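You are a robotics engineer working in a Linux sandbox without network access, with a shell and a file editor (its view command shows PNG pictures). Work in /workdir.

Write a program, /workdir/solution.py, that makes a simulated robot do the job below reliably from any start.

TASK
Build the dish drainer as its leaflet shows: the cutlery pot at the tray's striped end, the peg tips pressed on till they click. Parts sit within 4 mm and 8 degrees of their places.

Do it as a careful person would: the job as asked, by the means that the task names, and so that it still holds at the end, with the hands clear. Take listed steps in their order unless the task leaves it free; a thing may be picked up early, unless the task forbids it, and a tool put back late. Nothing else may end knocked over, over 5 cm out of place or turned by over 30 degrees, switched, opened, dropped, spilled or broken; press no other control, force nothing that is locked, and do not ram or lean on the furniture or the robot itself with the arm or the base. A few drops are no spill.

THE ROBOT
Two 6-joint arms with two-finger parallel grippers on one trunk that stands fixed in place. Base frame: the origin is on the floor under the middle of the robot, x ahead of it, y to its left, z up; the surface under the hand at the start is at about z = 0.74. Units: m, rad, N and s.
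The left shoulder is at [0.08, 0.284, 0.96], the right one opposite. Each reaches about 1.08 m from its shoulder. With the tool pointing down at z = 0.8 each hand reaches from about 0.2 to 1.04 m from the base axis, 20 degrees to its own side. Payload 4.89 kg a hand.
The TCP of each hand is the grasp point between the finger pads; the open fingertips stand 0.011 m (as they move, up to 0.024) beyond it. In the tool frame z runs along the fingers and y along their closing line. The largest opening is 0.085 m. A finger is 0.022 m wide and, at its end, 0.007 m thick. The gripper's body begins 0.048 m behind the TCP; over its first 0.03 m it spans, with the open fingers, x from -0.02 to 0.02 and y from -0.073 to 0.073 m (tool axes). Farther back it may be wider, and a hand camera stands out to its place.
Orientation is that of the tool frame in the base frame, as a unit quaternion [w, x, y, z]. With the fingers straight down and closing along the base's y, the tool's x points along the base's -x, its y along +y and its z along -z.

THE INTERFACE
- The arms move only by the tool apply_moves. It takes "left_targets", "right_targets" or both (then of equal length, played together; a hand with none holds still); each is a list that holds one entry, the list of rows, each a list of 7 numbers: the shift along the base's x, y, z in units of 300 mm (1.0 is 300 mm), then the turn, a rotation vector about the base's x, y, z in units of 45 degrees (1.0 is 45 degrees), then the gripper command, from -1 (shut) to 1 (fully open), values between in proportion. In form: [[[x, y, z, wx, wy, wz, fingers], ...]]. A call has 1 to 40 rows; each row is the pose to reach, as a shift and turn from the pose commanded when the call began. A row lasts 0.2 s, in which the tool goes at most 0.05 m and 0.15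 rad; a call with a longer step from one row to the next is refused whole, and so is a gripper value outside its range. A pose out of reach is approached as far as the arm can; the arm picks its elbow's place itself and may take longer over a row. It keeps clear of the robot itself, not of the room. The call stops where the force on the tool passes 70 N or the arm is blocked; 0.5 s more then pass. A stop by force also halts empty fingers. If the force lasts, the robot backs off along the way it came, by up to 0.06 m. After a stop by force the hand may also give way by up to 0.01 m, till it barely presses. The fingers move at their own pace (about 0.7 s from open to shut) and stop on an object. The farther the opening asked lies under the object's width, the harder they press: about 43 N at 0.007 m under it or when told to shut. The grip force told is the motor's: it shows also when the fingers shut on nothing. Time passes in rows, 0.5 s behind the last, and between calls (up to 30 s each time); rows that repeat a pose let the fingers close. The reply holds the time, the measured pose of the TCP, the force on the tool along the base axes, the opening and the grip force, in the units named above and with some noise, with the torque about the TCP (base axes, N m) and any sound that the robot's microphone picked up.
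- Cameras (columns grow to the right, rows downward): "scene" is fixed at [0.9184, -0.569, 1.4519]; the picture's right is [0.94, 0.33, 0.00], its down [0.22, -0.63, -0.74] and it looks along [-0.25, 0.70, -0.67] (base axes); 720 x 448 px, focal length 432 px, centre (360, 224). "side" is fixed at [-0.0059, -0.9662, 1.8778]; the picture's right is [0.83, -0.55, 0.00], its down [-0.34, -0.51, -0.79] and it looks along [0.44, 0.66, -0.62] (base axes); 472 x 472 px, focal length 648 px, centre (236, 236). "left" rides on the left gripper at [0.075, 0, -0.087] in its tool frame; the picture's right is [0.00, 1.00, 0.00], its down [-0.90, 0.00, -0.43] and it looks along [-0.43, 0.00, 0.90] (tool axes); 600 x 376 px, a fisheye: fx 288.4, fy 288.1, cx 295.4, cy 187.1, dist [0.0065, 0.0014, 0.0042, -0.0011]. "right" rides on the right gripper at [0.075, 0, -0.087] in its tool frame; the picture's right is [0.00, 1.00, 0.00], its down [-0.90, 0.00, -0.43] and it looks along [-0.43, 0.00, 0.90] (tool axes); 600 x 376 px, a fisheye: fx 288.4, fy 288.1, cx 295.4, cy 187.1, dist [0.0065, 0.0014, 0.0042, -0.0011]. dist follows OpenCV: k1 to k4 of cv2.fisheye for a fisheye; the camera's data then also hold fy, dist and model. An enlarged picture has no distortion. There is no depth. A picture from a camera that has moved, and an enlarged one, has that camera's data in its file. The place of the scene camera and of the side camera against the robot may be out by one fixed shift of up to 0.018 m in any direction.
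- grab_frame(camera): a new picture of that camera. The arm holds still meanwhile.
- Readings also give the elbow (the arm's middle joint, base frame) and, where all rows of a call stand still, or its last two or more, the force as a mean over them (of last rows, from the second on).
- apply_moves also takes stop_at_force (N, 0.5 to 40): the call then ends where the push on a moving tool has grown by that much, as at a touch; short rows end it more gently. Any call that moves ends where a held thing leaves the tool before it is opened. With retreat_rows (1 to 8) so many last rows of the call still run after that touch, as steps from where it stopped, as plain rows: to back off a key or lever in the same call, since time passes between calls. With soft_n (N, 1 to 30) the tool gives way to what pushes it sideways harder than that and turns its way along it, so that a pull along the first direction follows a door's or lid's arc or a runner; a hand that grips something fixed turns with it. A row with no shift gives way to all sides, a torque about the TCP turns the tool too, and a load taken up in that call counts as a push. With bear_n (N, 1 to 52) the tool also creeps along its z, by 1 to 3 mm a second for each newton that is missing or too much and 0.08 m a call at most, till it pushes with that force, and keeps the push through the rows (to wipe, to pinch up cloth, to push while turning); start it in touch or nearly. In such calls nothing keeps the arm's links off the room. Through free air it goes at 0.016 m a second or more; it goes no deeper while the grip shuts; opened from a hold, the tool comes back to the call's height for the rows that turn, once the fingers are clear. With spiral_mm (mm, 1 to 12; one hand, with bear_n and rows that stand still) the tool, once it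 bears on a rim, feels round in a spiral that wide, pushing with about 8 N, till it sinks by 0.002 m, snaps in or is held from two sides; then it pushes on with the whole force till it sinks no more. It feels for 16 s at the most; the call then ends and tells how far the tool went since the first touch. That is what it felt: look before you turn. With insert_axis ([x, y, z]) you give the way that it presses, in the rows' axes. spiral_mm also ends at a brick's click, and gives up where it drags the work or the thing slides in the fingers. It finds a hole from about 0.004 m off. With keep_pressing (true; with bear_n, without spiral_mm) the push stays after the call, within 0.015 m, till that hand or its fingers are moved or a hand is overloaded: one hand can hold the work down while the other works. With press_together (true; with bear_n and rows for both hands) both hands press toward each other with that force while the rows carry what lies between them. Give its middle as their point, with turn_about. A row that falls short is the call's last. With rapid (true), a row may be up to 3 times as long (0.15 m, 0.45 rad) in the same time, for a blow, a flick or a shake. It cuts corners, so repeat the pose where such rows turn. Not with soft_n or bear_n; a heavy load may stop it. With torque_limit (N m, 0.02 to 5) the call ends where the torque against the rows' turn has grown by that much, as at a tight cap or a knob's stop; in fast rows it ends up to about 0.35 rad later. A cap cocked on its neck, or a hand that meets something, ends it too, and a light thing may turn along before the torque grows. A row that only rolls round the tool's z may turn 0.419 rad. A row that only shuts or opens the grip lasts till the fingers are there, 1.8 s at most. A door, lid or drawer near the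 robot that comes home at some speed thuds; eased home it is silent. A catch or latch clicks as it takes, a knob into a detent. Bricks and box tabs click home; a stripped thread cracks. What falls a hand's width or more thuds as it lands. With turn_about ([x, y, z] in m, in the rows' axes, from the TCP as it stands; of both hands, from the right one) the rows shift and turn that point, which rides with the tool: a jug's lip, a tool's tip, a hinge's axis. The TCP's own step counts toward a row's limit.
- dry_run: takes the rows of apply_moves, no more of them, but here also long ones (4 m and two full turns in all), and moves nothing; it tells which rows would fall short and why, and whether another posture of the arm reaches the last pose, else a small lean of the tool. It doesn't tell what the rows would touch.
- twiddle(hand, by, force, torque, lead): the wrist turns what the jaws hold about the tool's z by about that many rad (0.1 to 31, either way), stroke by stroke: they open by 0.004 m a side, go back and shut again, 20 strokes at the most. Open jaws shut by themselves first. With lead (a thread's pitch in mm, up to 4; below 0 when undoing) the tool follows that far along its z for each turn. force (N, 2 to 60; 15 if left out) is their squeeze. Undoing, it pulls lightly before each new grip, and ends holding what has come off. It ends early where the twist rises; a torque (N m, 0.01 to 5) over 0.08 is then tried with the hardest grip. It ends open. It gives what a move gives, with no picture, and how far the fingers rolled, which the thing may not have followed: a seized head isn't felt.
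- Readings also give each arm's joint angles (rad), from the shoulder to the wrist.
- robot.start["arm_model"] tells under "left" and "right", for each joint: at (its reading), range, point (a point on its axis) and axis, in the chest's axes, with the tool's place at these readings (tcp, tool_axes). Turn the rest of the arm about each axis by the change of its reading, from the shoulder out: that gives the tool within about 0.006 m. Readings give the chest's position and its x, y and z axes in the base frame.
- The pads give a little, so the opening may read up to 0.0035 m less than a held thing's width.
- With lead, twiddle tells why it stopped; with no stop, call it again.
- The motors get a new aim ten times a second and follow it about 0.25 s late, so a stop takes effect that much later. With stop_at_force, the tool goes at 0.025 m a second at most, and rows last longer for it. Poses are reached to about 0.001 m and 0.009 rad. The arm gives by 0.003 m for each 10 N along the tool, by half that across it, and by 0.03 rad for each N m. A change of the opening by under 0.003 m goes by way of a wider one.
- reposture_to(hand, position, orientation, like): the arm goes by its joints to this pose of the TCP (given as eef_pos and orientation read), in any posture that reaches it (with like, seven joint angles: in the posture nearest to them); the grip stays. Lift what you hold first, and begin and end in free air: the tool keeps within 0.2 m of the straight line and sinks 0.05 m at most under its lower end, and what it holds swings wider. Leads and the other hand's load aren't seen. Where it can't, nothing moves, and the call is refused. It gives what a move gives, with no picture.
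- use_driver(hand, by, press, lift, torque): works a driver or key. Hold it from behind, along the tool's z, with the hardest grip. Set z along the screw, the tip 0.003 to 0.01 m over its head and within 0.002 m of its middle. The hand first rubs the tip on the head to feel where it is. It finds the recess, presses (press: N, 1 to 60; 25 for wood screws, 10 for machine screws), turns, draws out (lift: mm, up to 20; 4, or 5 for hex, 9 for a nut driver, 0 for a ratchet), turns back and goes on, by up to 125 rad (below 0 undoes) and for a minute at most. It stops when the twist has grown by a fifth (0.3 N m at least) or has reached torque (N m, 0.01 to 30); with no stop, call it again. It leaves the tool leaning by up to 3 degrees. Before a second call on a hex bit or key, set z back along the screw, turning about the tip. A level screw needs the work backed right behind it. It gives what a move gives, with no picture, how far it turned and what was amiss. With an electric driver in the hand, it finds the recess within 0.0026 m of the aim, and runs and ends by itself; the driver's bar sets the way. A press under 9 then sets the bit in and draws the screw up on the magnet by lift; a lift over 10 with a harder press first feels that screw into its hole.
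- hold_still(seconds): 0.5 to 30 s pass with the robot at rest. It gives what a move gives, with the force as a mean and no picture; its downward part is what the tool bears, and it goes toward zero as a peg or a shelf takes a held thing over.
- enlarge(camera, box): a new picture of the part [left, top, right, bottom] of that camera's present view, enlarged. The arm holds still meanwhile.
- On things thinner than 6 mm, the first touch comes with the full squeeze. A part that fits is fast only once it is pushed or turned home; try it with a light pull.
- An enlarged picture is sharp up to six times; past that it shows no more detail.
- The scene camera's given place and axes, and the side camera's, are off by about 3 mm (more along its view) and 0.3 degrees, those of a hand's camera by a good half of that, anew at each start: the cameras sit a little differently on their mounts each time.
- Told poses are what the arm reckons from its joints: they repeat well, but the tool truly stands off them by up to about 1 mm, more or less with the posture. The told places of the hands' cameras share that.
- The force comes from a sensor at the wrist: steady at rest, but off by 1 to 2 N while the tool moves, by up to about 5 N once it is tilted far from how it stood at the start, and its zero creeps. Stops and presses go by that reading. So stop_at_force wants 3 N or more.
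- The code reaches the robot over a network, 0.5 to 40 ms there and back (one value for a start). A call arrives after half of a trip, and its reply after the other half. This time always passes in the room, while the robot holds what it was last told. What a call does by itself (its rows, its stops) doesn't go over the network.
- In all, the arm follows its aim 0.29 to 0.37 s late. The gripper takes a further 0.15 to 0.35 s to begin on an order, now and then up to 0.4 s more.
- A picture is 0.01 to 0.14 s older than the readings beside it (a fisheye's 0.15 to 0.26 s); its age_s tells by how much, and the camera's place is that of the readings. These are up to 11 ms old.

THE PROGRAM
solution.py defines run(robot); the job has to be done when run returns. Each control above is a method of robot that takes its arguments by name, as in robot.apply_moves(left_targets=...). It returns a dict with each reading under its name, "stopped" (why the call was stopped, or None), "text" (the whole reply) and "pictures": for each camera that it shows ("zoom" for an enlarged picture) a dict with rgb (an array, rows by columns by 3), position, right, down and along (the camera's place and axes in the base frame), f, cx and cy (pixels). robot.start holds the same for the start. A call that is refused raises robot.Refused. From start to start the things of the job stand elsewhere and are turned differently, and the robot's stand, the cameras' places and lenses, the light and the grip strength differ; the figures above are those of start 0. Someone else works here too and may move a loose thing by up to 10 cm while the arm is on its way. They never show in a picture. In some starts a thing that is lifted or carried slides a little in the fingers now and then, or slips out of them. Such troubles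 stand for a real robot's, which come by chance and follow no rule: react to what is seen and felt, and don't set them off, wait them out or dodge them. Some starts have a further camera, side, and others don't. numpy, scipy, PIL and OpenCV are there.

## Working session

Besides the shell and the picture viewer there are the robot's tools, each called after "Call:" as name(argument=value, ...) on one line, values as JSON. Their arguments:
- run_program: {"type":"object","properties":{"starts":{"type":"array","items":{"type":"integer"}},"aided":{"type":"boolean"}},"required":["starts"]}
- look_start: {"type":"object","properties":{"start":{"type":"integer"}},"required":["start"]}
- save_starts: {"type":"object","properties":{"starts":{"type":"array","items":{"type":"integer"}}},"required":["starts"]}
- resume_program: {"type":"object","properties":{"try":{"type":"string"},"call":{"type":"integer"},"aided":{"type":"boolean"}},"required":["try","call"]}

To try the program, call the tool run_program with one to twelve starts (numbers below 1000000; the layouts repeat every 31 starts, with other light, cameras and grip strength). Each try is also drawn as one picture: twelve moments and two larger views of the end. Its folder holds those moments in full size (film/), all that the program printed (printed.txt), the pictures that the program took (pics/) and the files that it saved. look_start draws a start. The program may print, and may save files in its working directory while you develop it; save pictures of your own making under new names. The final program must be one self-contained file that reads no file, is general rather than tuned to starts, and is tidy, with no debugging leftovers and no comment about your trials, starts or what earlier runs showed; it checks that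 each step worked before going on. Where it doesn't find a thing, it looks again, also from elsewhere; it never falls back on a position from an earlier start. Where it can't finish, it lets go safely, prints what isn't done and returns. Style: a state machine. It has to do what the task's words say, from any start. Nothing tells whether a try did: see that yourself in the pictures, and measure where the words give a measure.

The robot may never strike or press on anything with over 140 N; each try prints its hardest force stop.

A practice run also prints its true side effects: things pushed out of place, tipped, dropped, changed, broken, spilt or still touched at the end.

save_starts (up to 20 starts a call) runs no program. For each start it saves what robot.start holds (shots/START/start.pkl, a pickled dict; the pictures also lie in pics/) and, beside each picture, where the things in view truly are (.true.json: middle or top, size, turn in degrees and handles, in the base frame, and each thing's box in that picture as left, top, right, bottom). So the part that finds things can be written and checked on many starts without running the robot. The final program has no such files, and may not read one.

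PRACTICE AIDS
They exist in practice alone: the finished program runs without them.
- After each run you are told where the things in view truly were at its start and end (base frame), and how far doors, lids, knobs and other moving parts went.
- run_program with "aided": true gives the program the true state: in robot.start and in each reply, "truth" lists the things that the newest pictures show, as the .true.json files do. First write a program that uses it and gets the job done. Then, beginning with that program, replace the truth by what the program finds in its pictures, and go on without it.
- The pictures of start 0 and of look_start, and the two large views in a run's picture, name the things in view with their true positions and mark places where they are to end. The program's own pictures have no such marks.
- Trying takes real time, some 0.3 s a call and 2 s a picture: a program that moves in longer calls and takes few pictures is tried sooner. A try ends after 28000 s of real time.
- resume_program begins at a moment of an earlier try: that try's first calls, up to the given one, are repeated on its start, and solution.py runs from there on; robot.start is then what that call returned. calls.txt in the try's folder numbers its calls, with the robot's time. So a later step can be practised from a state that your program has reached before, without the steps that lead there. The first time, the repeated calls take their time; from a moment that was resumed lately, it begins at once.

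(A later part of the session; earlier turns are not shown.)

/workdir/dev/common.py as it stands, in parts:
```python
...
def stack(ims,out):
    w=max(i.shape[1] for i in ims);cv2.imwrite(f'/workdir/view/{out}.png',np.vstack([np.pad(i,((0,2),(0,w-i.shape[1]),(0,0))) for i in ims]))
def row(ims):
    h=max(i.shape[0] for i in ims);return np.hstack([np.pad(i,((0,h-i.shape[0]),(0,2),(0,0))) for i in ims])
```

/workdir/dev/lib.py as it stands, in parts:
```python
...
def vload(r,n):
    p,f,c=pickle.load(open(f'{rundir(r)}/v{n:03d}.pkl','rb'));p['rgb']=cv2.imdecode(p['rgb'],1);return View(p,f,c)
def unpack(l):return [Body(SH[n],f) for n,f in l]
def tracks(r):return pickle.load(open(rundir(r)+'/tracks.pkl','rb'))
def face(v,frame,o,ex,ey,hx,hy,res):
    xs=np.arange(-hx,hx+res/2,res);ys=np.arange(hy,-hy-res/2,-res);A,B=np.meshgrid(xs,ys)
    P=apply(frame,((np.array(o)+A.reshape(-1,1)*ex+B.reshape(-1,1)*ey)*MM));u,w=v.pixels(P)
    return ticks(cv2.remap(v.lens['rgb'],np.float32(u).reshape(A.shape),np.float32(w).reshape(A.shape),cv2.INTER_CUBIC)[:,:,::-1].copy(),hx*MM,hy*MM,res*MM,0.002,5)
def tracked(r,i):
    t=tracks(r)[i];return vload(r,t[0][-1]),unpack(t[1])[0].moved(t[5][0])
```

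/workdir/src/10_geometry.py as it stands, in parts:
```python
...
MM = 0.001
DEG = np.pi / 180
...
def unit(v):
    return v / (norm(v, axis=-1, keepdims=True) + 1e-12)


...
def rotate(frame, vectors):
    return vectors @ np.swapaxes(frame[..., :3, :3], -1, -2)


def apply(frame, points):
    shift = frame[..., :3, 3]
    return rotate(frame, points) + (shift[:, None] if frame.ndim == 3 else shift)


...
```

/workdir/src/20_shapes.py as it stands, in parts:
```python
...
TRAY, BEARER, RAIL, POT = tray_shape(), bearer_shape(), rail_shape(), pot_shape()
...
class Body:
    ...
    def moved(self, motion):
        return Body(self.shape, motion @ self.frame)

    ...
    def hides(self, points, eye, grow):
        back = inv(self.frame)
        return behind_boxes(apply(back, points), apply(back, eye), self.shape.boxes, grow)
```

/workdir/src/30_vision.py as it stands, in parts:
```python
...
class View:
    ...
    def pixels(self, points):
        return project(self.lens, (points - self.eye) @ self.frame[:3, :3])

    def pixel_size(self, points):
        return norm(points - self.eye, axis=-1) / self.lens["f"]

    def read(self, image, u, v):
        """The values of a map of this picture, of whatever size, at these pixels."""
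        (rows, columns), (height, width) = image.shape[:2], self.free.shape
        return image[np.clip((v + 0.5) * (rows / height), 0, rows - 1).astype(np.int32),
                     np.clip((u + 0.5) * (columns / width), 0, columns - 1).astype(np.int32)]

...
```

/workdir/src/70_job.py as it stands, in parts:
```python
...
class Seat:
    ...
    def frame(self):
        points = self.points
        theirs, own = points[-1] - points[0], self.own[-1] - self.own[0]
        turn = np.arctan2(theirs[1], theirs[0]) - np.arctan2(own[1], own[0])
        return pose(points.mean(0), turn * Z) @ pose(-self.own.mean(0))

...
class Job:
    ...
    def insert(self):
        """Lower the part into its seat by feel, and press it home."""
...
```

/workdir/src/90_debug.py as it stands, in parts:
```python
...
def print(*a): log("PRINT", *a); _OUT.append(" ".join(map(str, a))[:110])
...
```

View /workdir/view/a.png

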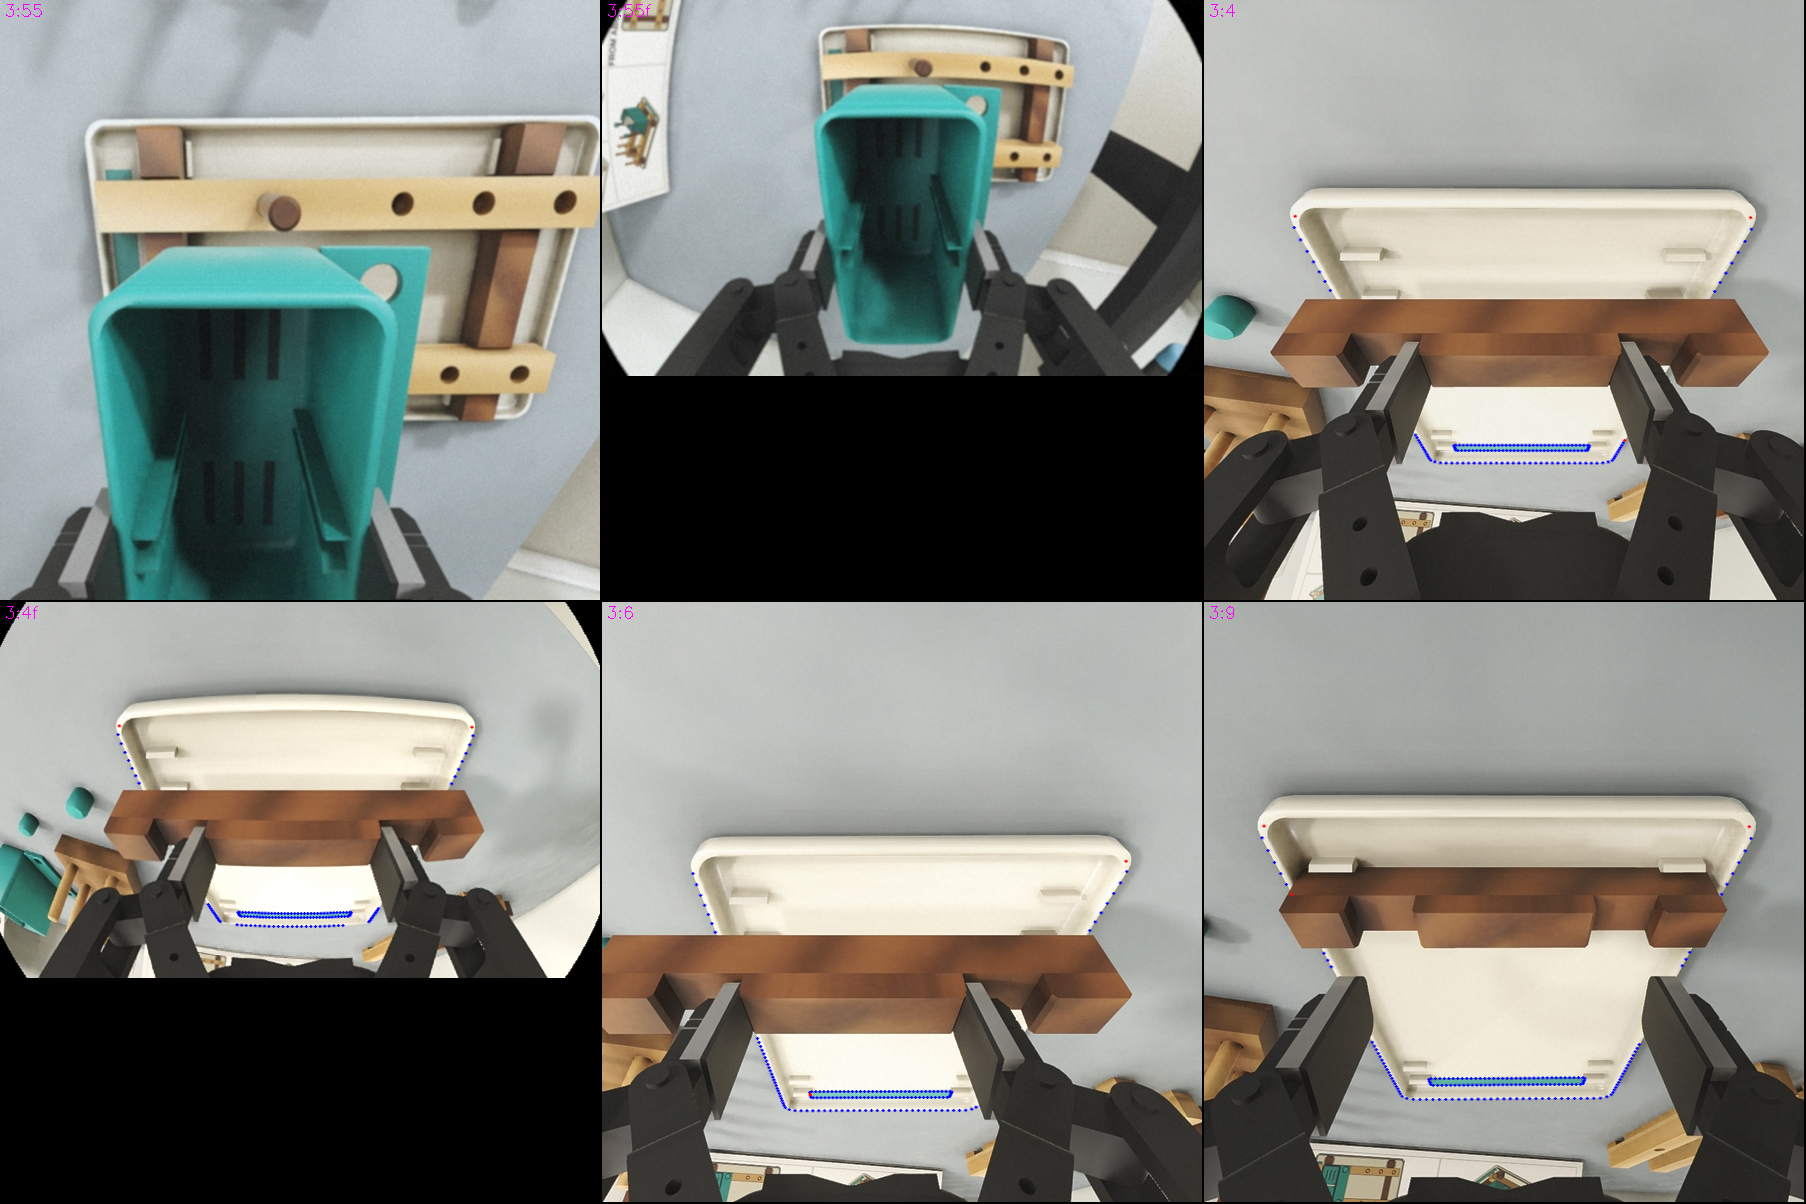

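```bash
cd /workdir && cat > /tmp/m1.py <<'EOF'
import sys;sys.path.insert(0,'/workdir/dev')
from lib import *
# find empty-tray tracks and list eye in tray frame
import os
for d in sorted(glob.glob('runs/009_start*')):
    r=d.split('/')[1];T=tracks(r)
    for i,t in enumerate(T[:8]):
        if t[1][0][0]=='tray' and len(t[1])==1 and t[5]:
            v,b=tracked(r,i);e=apply(inv(b.frame),v.eye)*1000
            vis=[]
            for sx in(-1,1):
                for sy in(-1,1):
                    p=apply(b.frame,np.array([[sx*.105,sy*.075,.008]]))
                    if v.read(v.free,*v.pixels(p))[0] and v.pixel_size(p)[0]<0.55*MM:vis.append((sx,sy,round(v.pixel_size(p)[0]/MM,2)))
            if vis:print(r,i,e.round(),'z%.1f'%(b.frame[2,3]*1000),vis)
EOF
python /tmp/m1.py
```

```text
009_start1 2 [-69.  51. 248.] z740.2 [(-1, 1, np.float64(0.5))]
009_start1 3 [-108.   75.  174.] z740.5 [(-1, -1, np.float64(0.53)), (-1, 1, np.float64(0.39))]
009_start10 4 [-218.   -1.  111.] z739.6 [(-1, -1, np.float64(0.52)), (-1, 1, np.float64(0.53))]
009_start10 5 [-246.   -3.  122.] z739.5 [(-1, -1, np.float64(0.5)), (-1, 1, np.float64(0.51))]
009_start12 4 [-154.  -51.  230.] z740.0 [(-1, -1, np.float64(0.5))]
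009_start12 5 [-104.  -91.  171.] z740.0 [(-1, -1, np.float64(0.35)), (-1, 1, np.float64(0.49))]
009_start13 4 [-50. 117. 169.] z741.0 [(-1, 1, np.float64(0.4))]
009_start13 5 [-104.  121.  137.] z741.3 [(-1, -1, np.float64(0.5)), (-1, 1, np.float64(0.29))]
009_start14 5 [-107.  -75.  177.] z740.0 [(-1, -1, np.float64(0.39)), (-1, 1, np.float64(0.52))]
009_start15 4 [-66. -52. 244.] z740.7 [(-1, -1, np.float64(0.5))]
009_start15 5 [-102.  -74.  170.] z740.8 [(-1, -1, np.float64(0.39)), (-1, 1, np.float64(0.53))]
009_start17 4 [-47.  -1. 195.] z740.1 [(-1, -1, np.float64(0.5)), (-1, 1, np.float64(0.51))]
009_start17 5 [-56.  -1. 182.] z739.9 [(-1, -1, np.float64(0.51)), (-1, 1, np.float64(0.51))]
009_start25 4 [-68. -48. 229.] z740.3 [(-1, -1, np.float64(0.48)), (-1, 1, np.float64(0.54))]
009_start25 5 [-103.  -75.  169.] z740.7 [(-1, -1, np.float64(0.39)), (-1, 1, np.float64(0.54))]
009_start3 6 [-233.  -23.  143.] z739.6 [(-1, -1, np.float64(0.54))]
009_start4 4 [-73. -44. 232.] z740.3 [(-1, -1, np.float64(0.48)), (-1, 1, np.float64(0.54))]
009_start4 5 [-106.  -74.  174.] z740.4 [(-1, -1, np.float64(0.39)), (-1, 1, np.float64(0.53))]
009_start5 5 [-107.   73.  170.] z741.6 [(-1, -1, np.float64(0.54)), (-1, 1, np.float64(0.4))]
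009_start8 4 [-136.   46.  233.] z740.9 [(-1, -1, np.float64(0.53)), (-1, 1, np.float64(0.47))]
009_start8 5 [-103.   74.  176.] z741.2 [(-1, -1, np.float64(0.53)), (-1, 1, np.float64(0.39))]
```

```bash
cd /workdir && cat > /tmp/m2.py <<'EOF'
import sys;sys.path.insert(0,'/workdir/dev')
from lib import *
ims=[]
for r,i,sy in(('009_start1',2,1),('009_start12',4,-1),('009_start13',4,1),('009_start8',4,1),('009_start10',4,1),('009_start25',4,-1)):
    v,b=tracked(r,i)
    ims.append(face(v,b.frame,(-120,72*sy,12),X,Y*sy,36,28,0.12))
stack([row(ims[:3]),row(ims[3:])],'a')
EOF
python /tmp/m2.py
```

```text
(no output)
```

View /workdir/view/a.png

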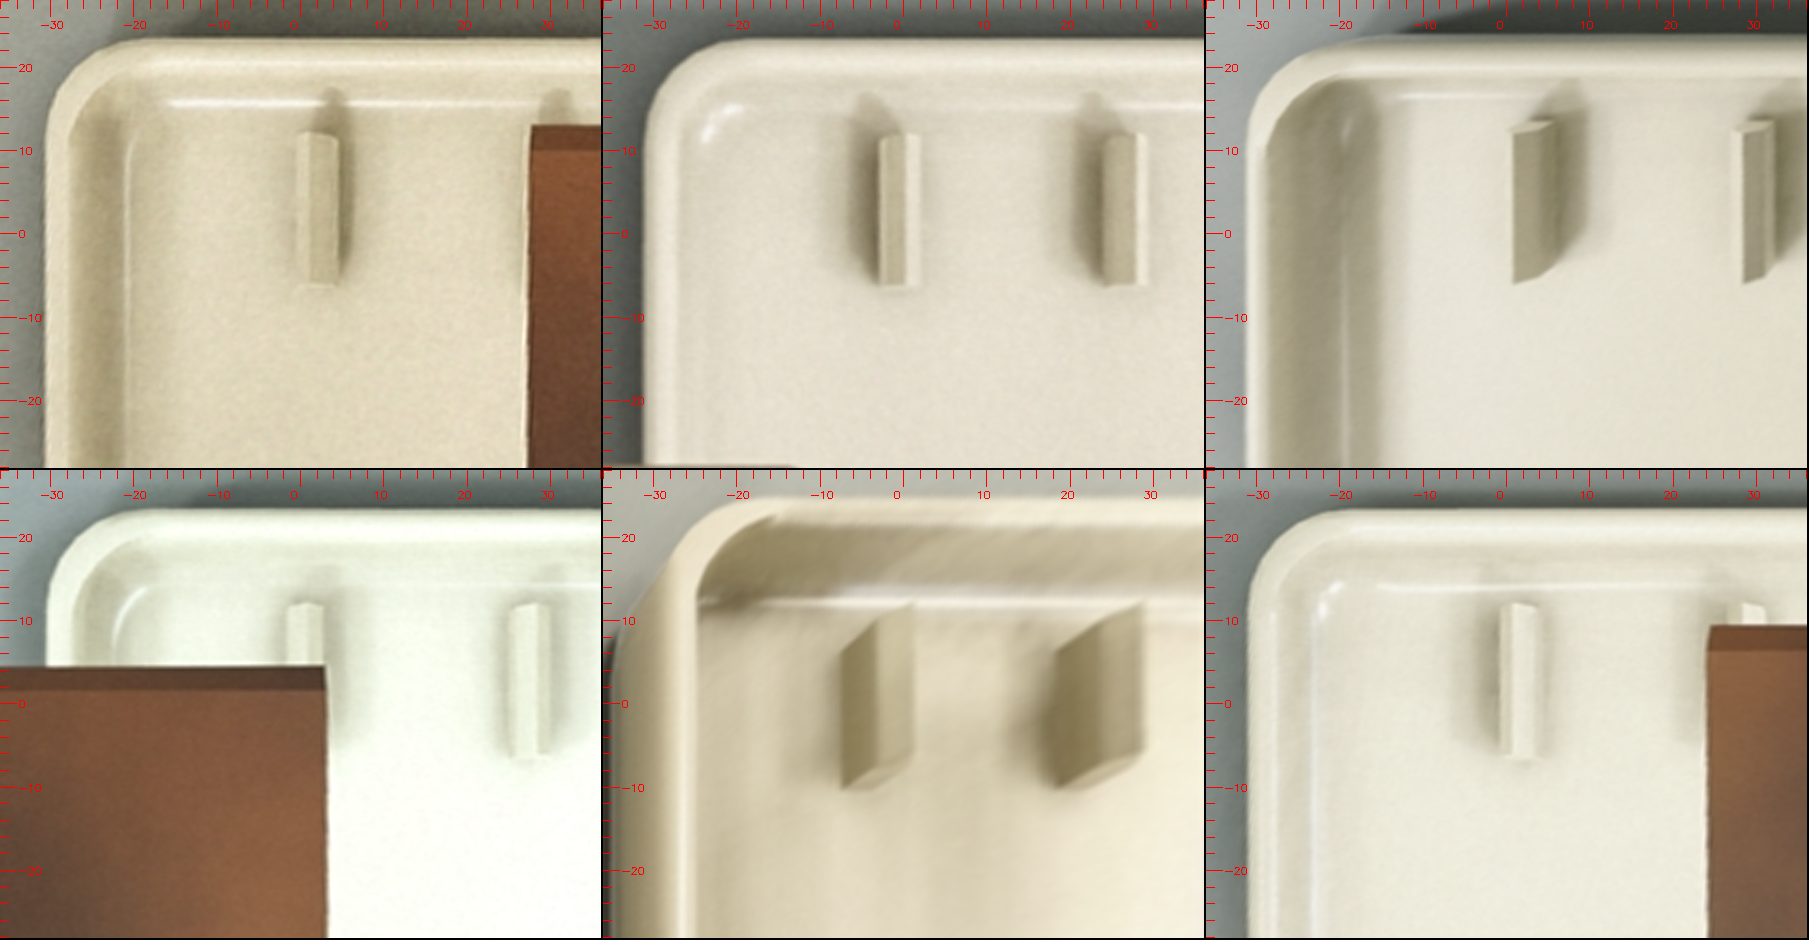

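```bash
cd /workdir && cat > /tmp/m3.py <<'EOF'
import sys;sys.path.insert(0,'/workdir/dev')
from lib import *
D=[]
for s in(1,5,10,12,14,15,17,4,8):
    r='009_start%d'%s;T=tracks(r)
    for i,t in enumerate(T):
        if t[1][0][0]=='tray' and len(t[1])>=5 and t[5] and i%2==0:
            v=vload(r,t[0][0]);B=[b.moved(t[5][0]) for b in unpack(t[1])];O=B[1:]+unpack(t[2]);b=B[0]
            for k,(out,h,l) in enumerate(((X,150,80),(-X,150,80),(Y,95,135),(-Y,95,135))):
                al=np.cross(Z,out);P=out*h*MM+np.outer(np.linspace(-l,l,16)*MM,al)+7*MM*Z
                e=apply(inv(b.frame),v.eye);n=unit(np.cross(al,e-P));n*=np.sign(n@out)[:,None];el=np.arcsin(n[0,2])
                P=P+(7*MM*np.sign(el))*Z
                p=apply(b.frame,P);a=rotate(b.frame,al)+0*p;c=rotate(b.frame,n)
                ok=v.read(v.free,*v.pixels(p))&(v.pixel_size(p)<1.1*MM)
                for o in O:ok&=~o.hides(p,v.eye,4*MM)
                if ok.sum()<4:continue
                p,a,c=p[ok],a[ok],c[ok];ts=np.arange(-6,4,0.1)*MM
                u,w=v.pixels(p[:,None]+ts[:,None]*c[:,None]);pr=cv2.remap(v.contrast,np.float32(u),np.float32(w),cv2.INTER_CUBIC).mean(0)
                g=norm(np.gradient(cv2.GaussianBlur(pr[None],(21,1),3)[0],axis=0),axis=1);D.append((k//2,el/DEG,ts[g.argmax()]/MM))
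D=np.array(D)
for k in(0,1):
  for lo in range(-60,70,10):
    m=(D[:,0]==k)&(D[:,1]>=lo)&(D[:,1]<lo+10)
    if m.any():print(k,lo+5,m.sum(),np.percentile(D[m,2],[25,50,75]))
EOF
OMP_NUM_THREADS=1 python /tmp/m3.py
```

```text
0 -25 1 [-1.6 -1.6 -1.6]
0 -5 8 [-4.78 -4.25 -3.98]
0 5 15 [-1.6   0.1   0.45]
0 15 14 [-3.55 -3.35 -3.2 ]
0 25 9 [-3.3 -0.6 -0.3]
0 35 9 [-0.9 -0.6 -0.5]
1 -5 7 [-2.    0.1   0.25]
1 5 28 [-3.35 -0.1   0.2 ]
1 15 28 [-3.4  -3.25 -0.2 ]
1 25 31 [-3.35 -0.5  -0.05]
1 35 18 [-2.9  -1.15 -0.05]
```

```bash
cd /workdir && python - <<'EOF'
t=open('/tmp/m3.py').read()
t=t.replace("if t[1][0][0]=='tray' and len(t[1])>=5 and t[5] and i%2==0:","if t[1][0][0] in('peg block','tip','pot','rail') and len(t[0])==2 and i>14 and t[3][0]>0.005:")
t=t.replace("B=[b.moved(t[5][0]) for b in unpack(t[1])];O=B[1:]+unpack(t[2]);b=B[0]","A=unpack(t[1])+unpack(t[2]);b=[x for x in A if x.shape is TRAY][0];O=[x for x in A if x is not b]")
open('/tmp/m3b.py','w').write(t)
EOF
OMP_NUM_THREADS=1 python /tmp/m3b.py
```

```text
0 -55 2 [-3.1 -2.9 -2.7]
0 -45 3 [-2.75 -2.7  -2.5 ]
0 -35 6 [-2.5  -1.9  -1.83]
0 -25 9 [-1.4 -1.2 -1. ]
0 -15 10 [-5.25 -1.7  -0.73]
0 -5 6 [-1.63 -1.05 -0.63]
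0 5 6 [-0.75 -0.    0.52]
0 15 4 [-1.93 -1.2  -0.8 ]
0 25 2 [-3.78 -3.75 -3.73]
0 35 1 [-2.6 -2.6 -2.6]
1 -55 1 [-1.1 -1.1 -1.1]
1 -45 9 [-2.6 -2.2 -1.9]
1 -35 8 [-2.35 -2.15 -1.93]
1 -25 25 [-2.4 -2.1 -1.7]
1 -15 11 [-2.1  -1.9  -1.65]
1 -5 3 [-1.5 -1.2 -1.1]
1 5 7 [-1.05 -1.   -0.5 ]
1 15 4 [-0.68 -0.2   0.12]
```

```bash
cd /workdir && for s in 7 9; do W=130 dev/lg $s 0 15 "tilt [1-9][0-9] relay True" | grep -E "plan|w[23][0-9].* g[1-9]|#" ; done
```

```text
 plan rail left cost 8.8 grip [0 0 15] tilt 25 relay True 0.2s goal [792 340 740.4] r[180 0 0]
 #21 v42 rail(1) 0.91 n478 d[-0.3 0.2 0] t[0 0 0] -> [1005.3 127.6 740.5] r[96.7 0 0]
 c109 t198 l n4 [1000.7 132.5 772.9] F [-0.8 -2.4 0.9] w26.0 g43
 c110 t200 l n7 [1000.6 132 801.4] F [-1.3 -2.2 -3.4] w26.0 g44
 c111 t204 l n21 [786.5 336 803.2] F [-0.9 -2.2 -2.3] w26.0 g44
 c112 t209 l n18 stop_a=4 [786.9 336.4 773] F [-1.3 -1.7 -0.4] w26.0 g44 FORCESTOP 18
 #22 v44 rail(1) 0.84 n482 d[0.1 1.5 0] t[0 0 -0.6] -> [792.5 341.9 740.6] r[179.5 0.1 0]
 plan bearer left cost 7.3 grip [0 0 19] tilt 18 relay True 0.2s goal [592 440 740.7] r[0 0 0]
 #7 v25 bearer(1) 0.91 n480 d[2.8 -1 0.3] t[0 0 0] -> [1027.9 482.8 741] r[165.2 0 0]
 c65 t126 l n4 [1024.9 479.4 775.4] F [-0.1 0.1 0.4] w22.1 g22
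 c66 t128 l n7 [1024.5 479.4 804.7] F [-0.5 0.2 -1.1] w22.1 g22
 c67 t132 l n20 [589.9 436.1 805] F [-0.7 0 -0.6] w22.1 g22
 c68 t136 l n18 stop_a=4 [590.5 436.1 775.3] F [-0.9 0.5 0.7] w22.1 g21 FORCESTOP 18
 #8 v27 bearer(1) 0.96 n480 d[0 2.8 0] t[0 0 -0.5] -> [592.5 442.9 740.8] r[-0.3 0 0]
 plan rail left cost 10.1 grip [0 0 15] tilt 25 relay True 0.2s goal [772 440 740.7] r[180 0 0]
 #23 v47 rail(1) 0.98 n449 d[1.8 -0.9 0.2] t[0 0 0.2] -> [783.4 568.9 740.9] r[169.3 0 0]
 c130 t240 l n4 [782.7 562.6 775.5] F [-2.1 -1.1 5.5] w30.0 g22
 c131 t242 l n7 [782.4 562.8 803.3] F [-1.7 -0.4 -0.7] w26.9 g22
 c132 t245 l n11 [772.2 433.8 805.7] F [-1.1 -0.3 -0.3] w26.9 g22
 c133 t248 l n18 stop_a=4 [772.5 433.5 781.1] F [-1.6 -0.3 1.6] w26.9 g21 FORCESTOP 15
 #24 v49 rail(1) 0.79 n464 d[-0.8 3.2 -0.7] t[0 0 -0.3] -> [771.2 443.1 745.8] r[180 0 -0.1]
```

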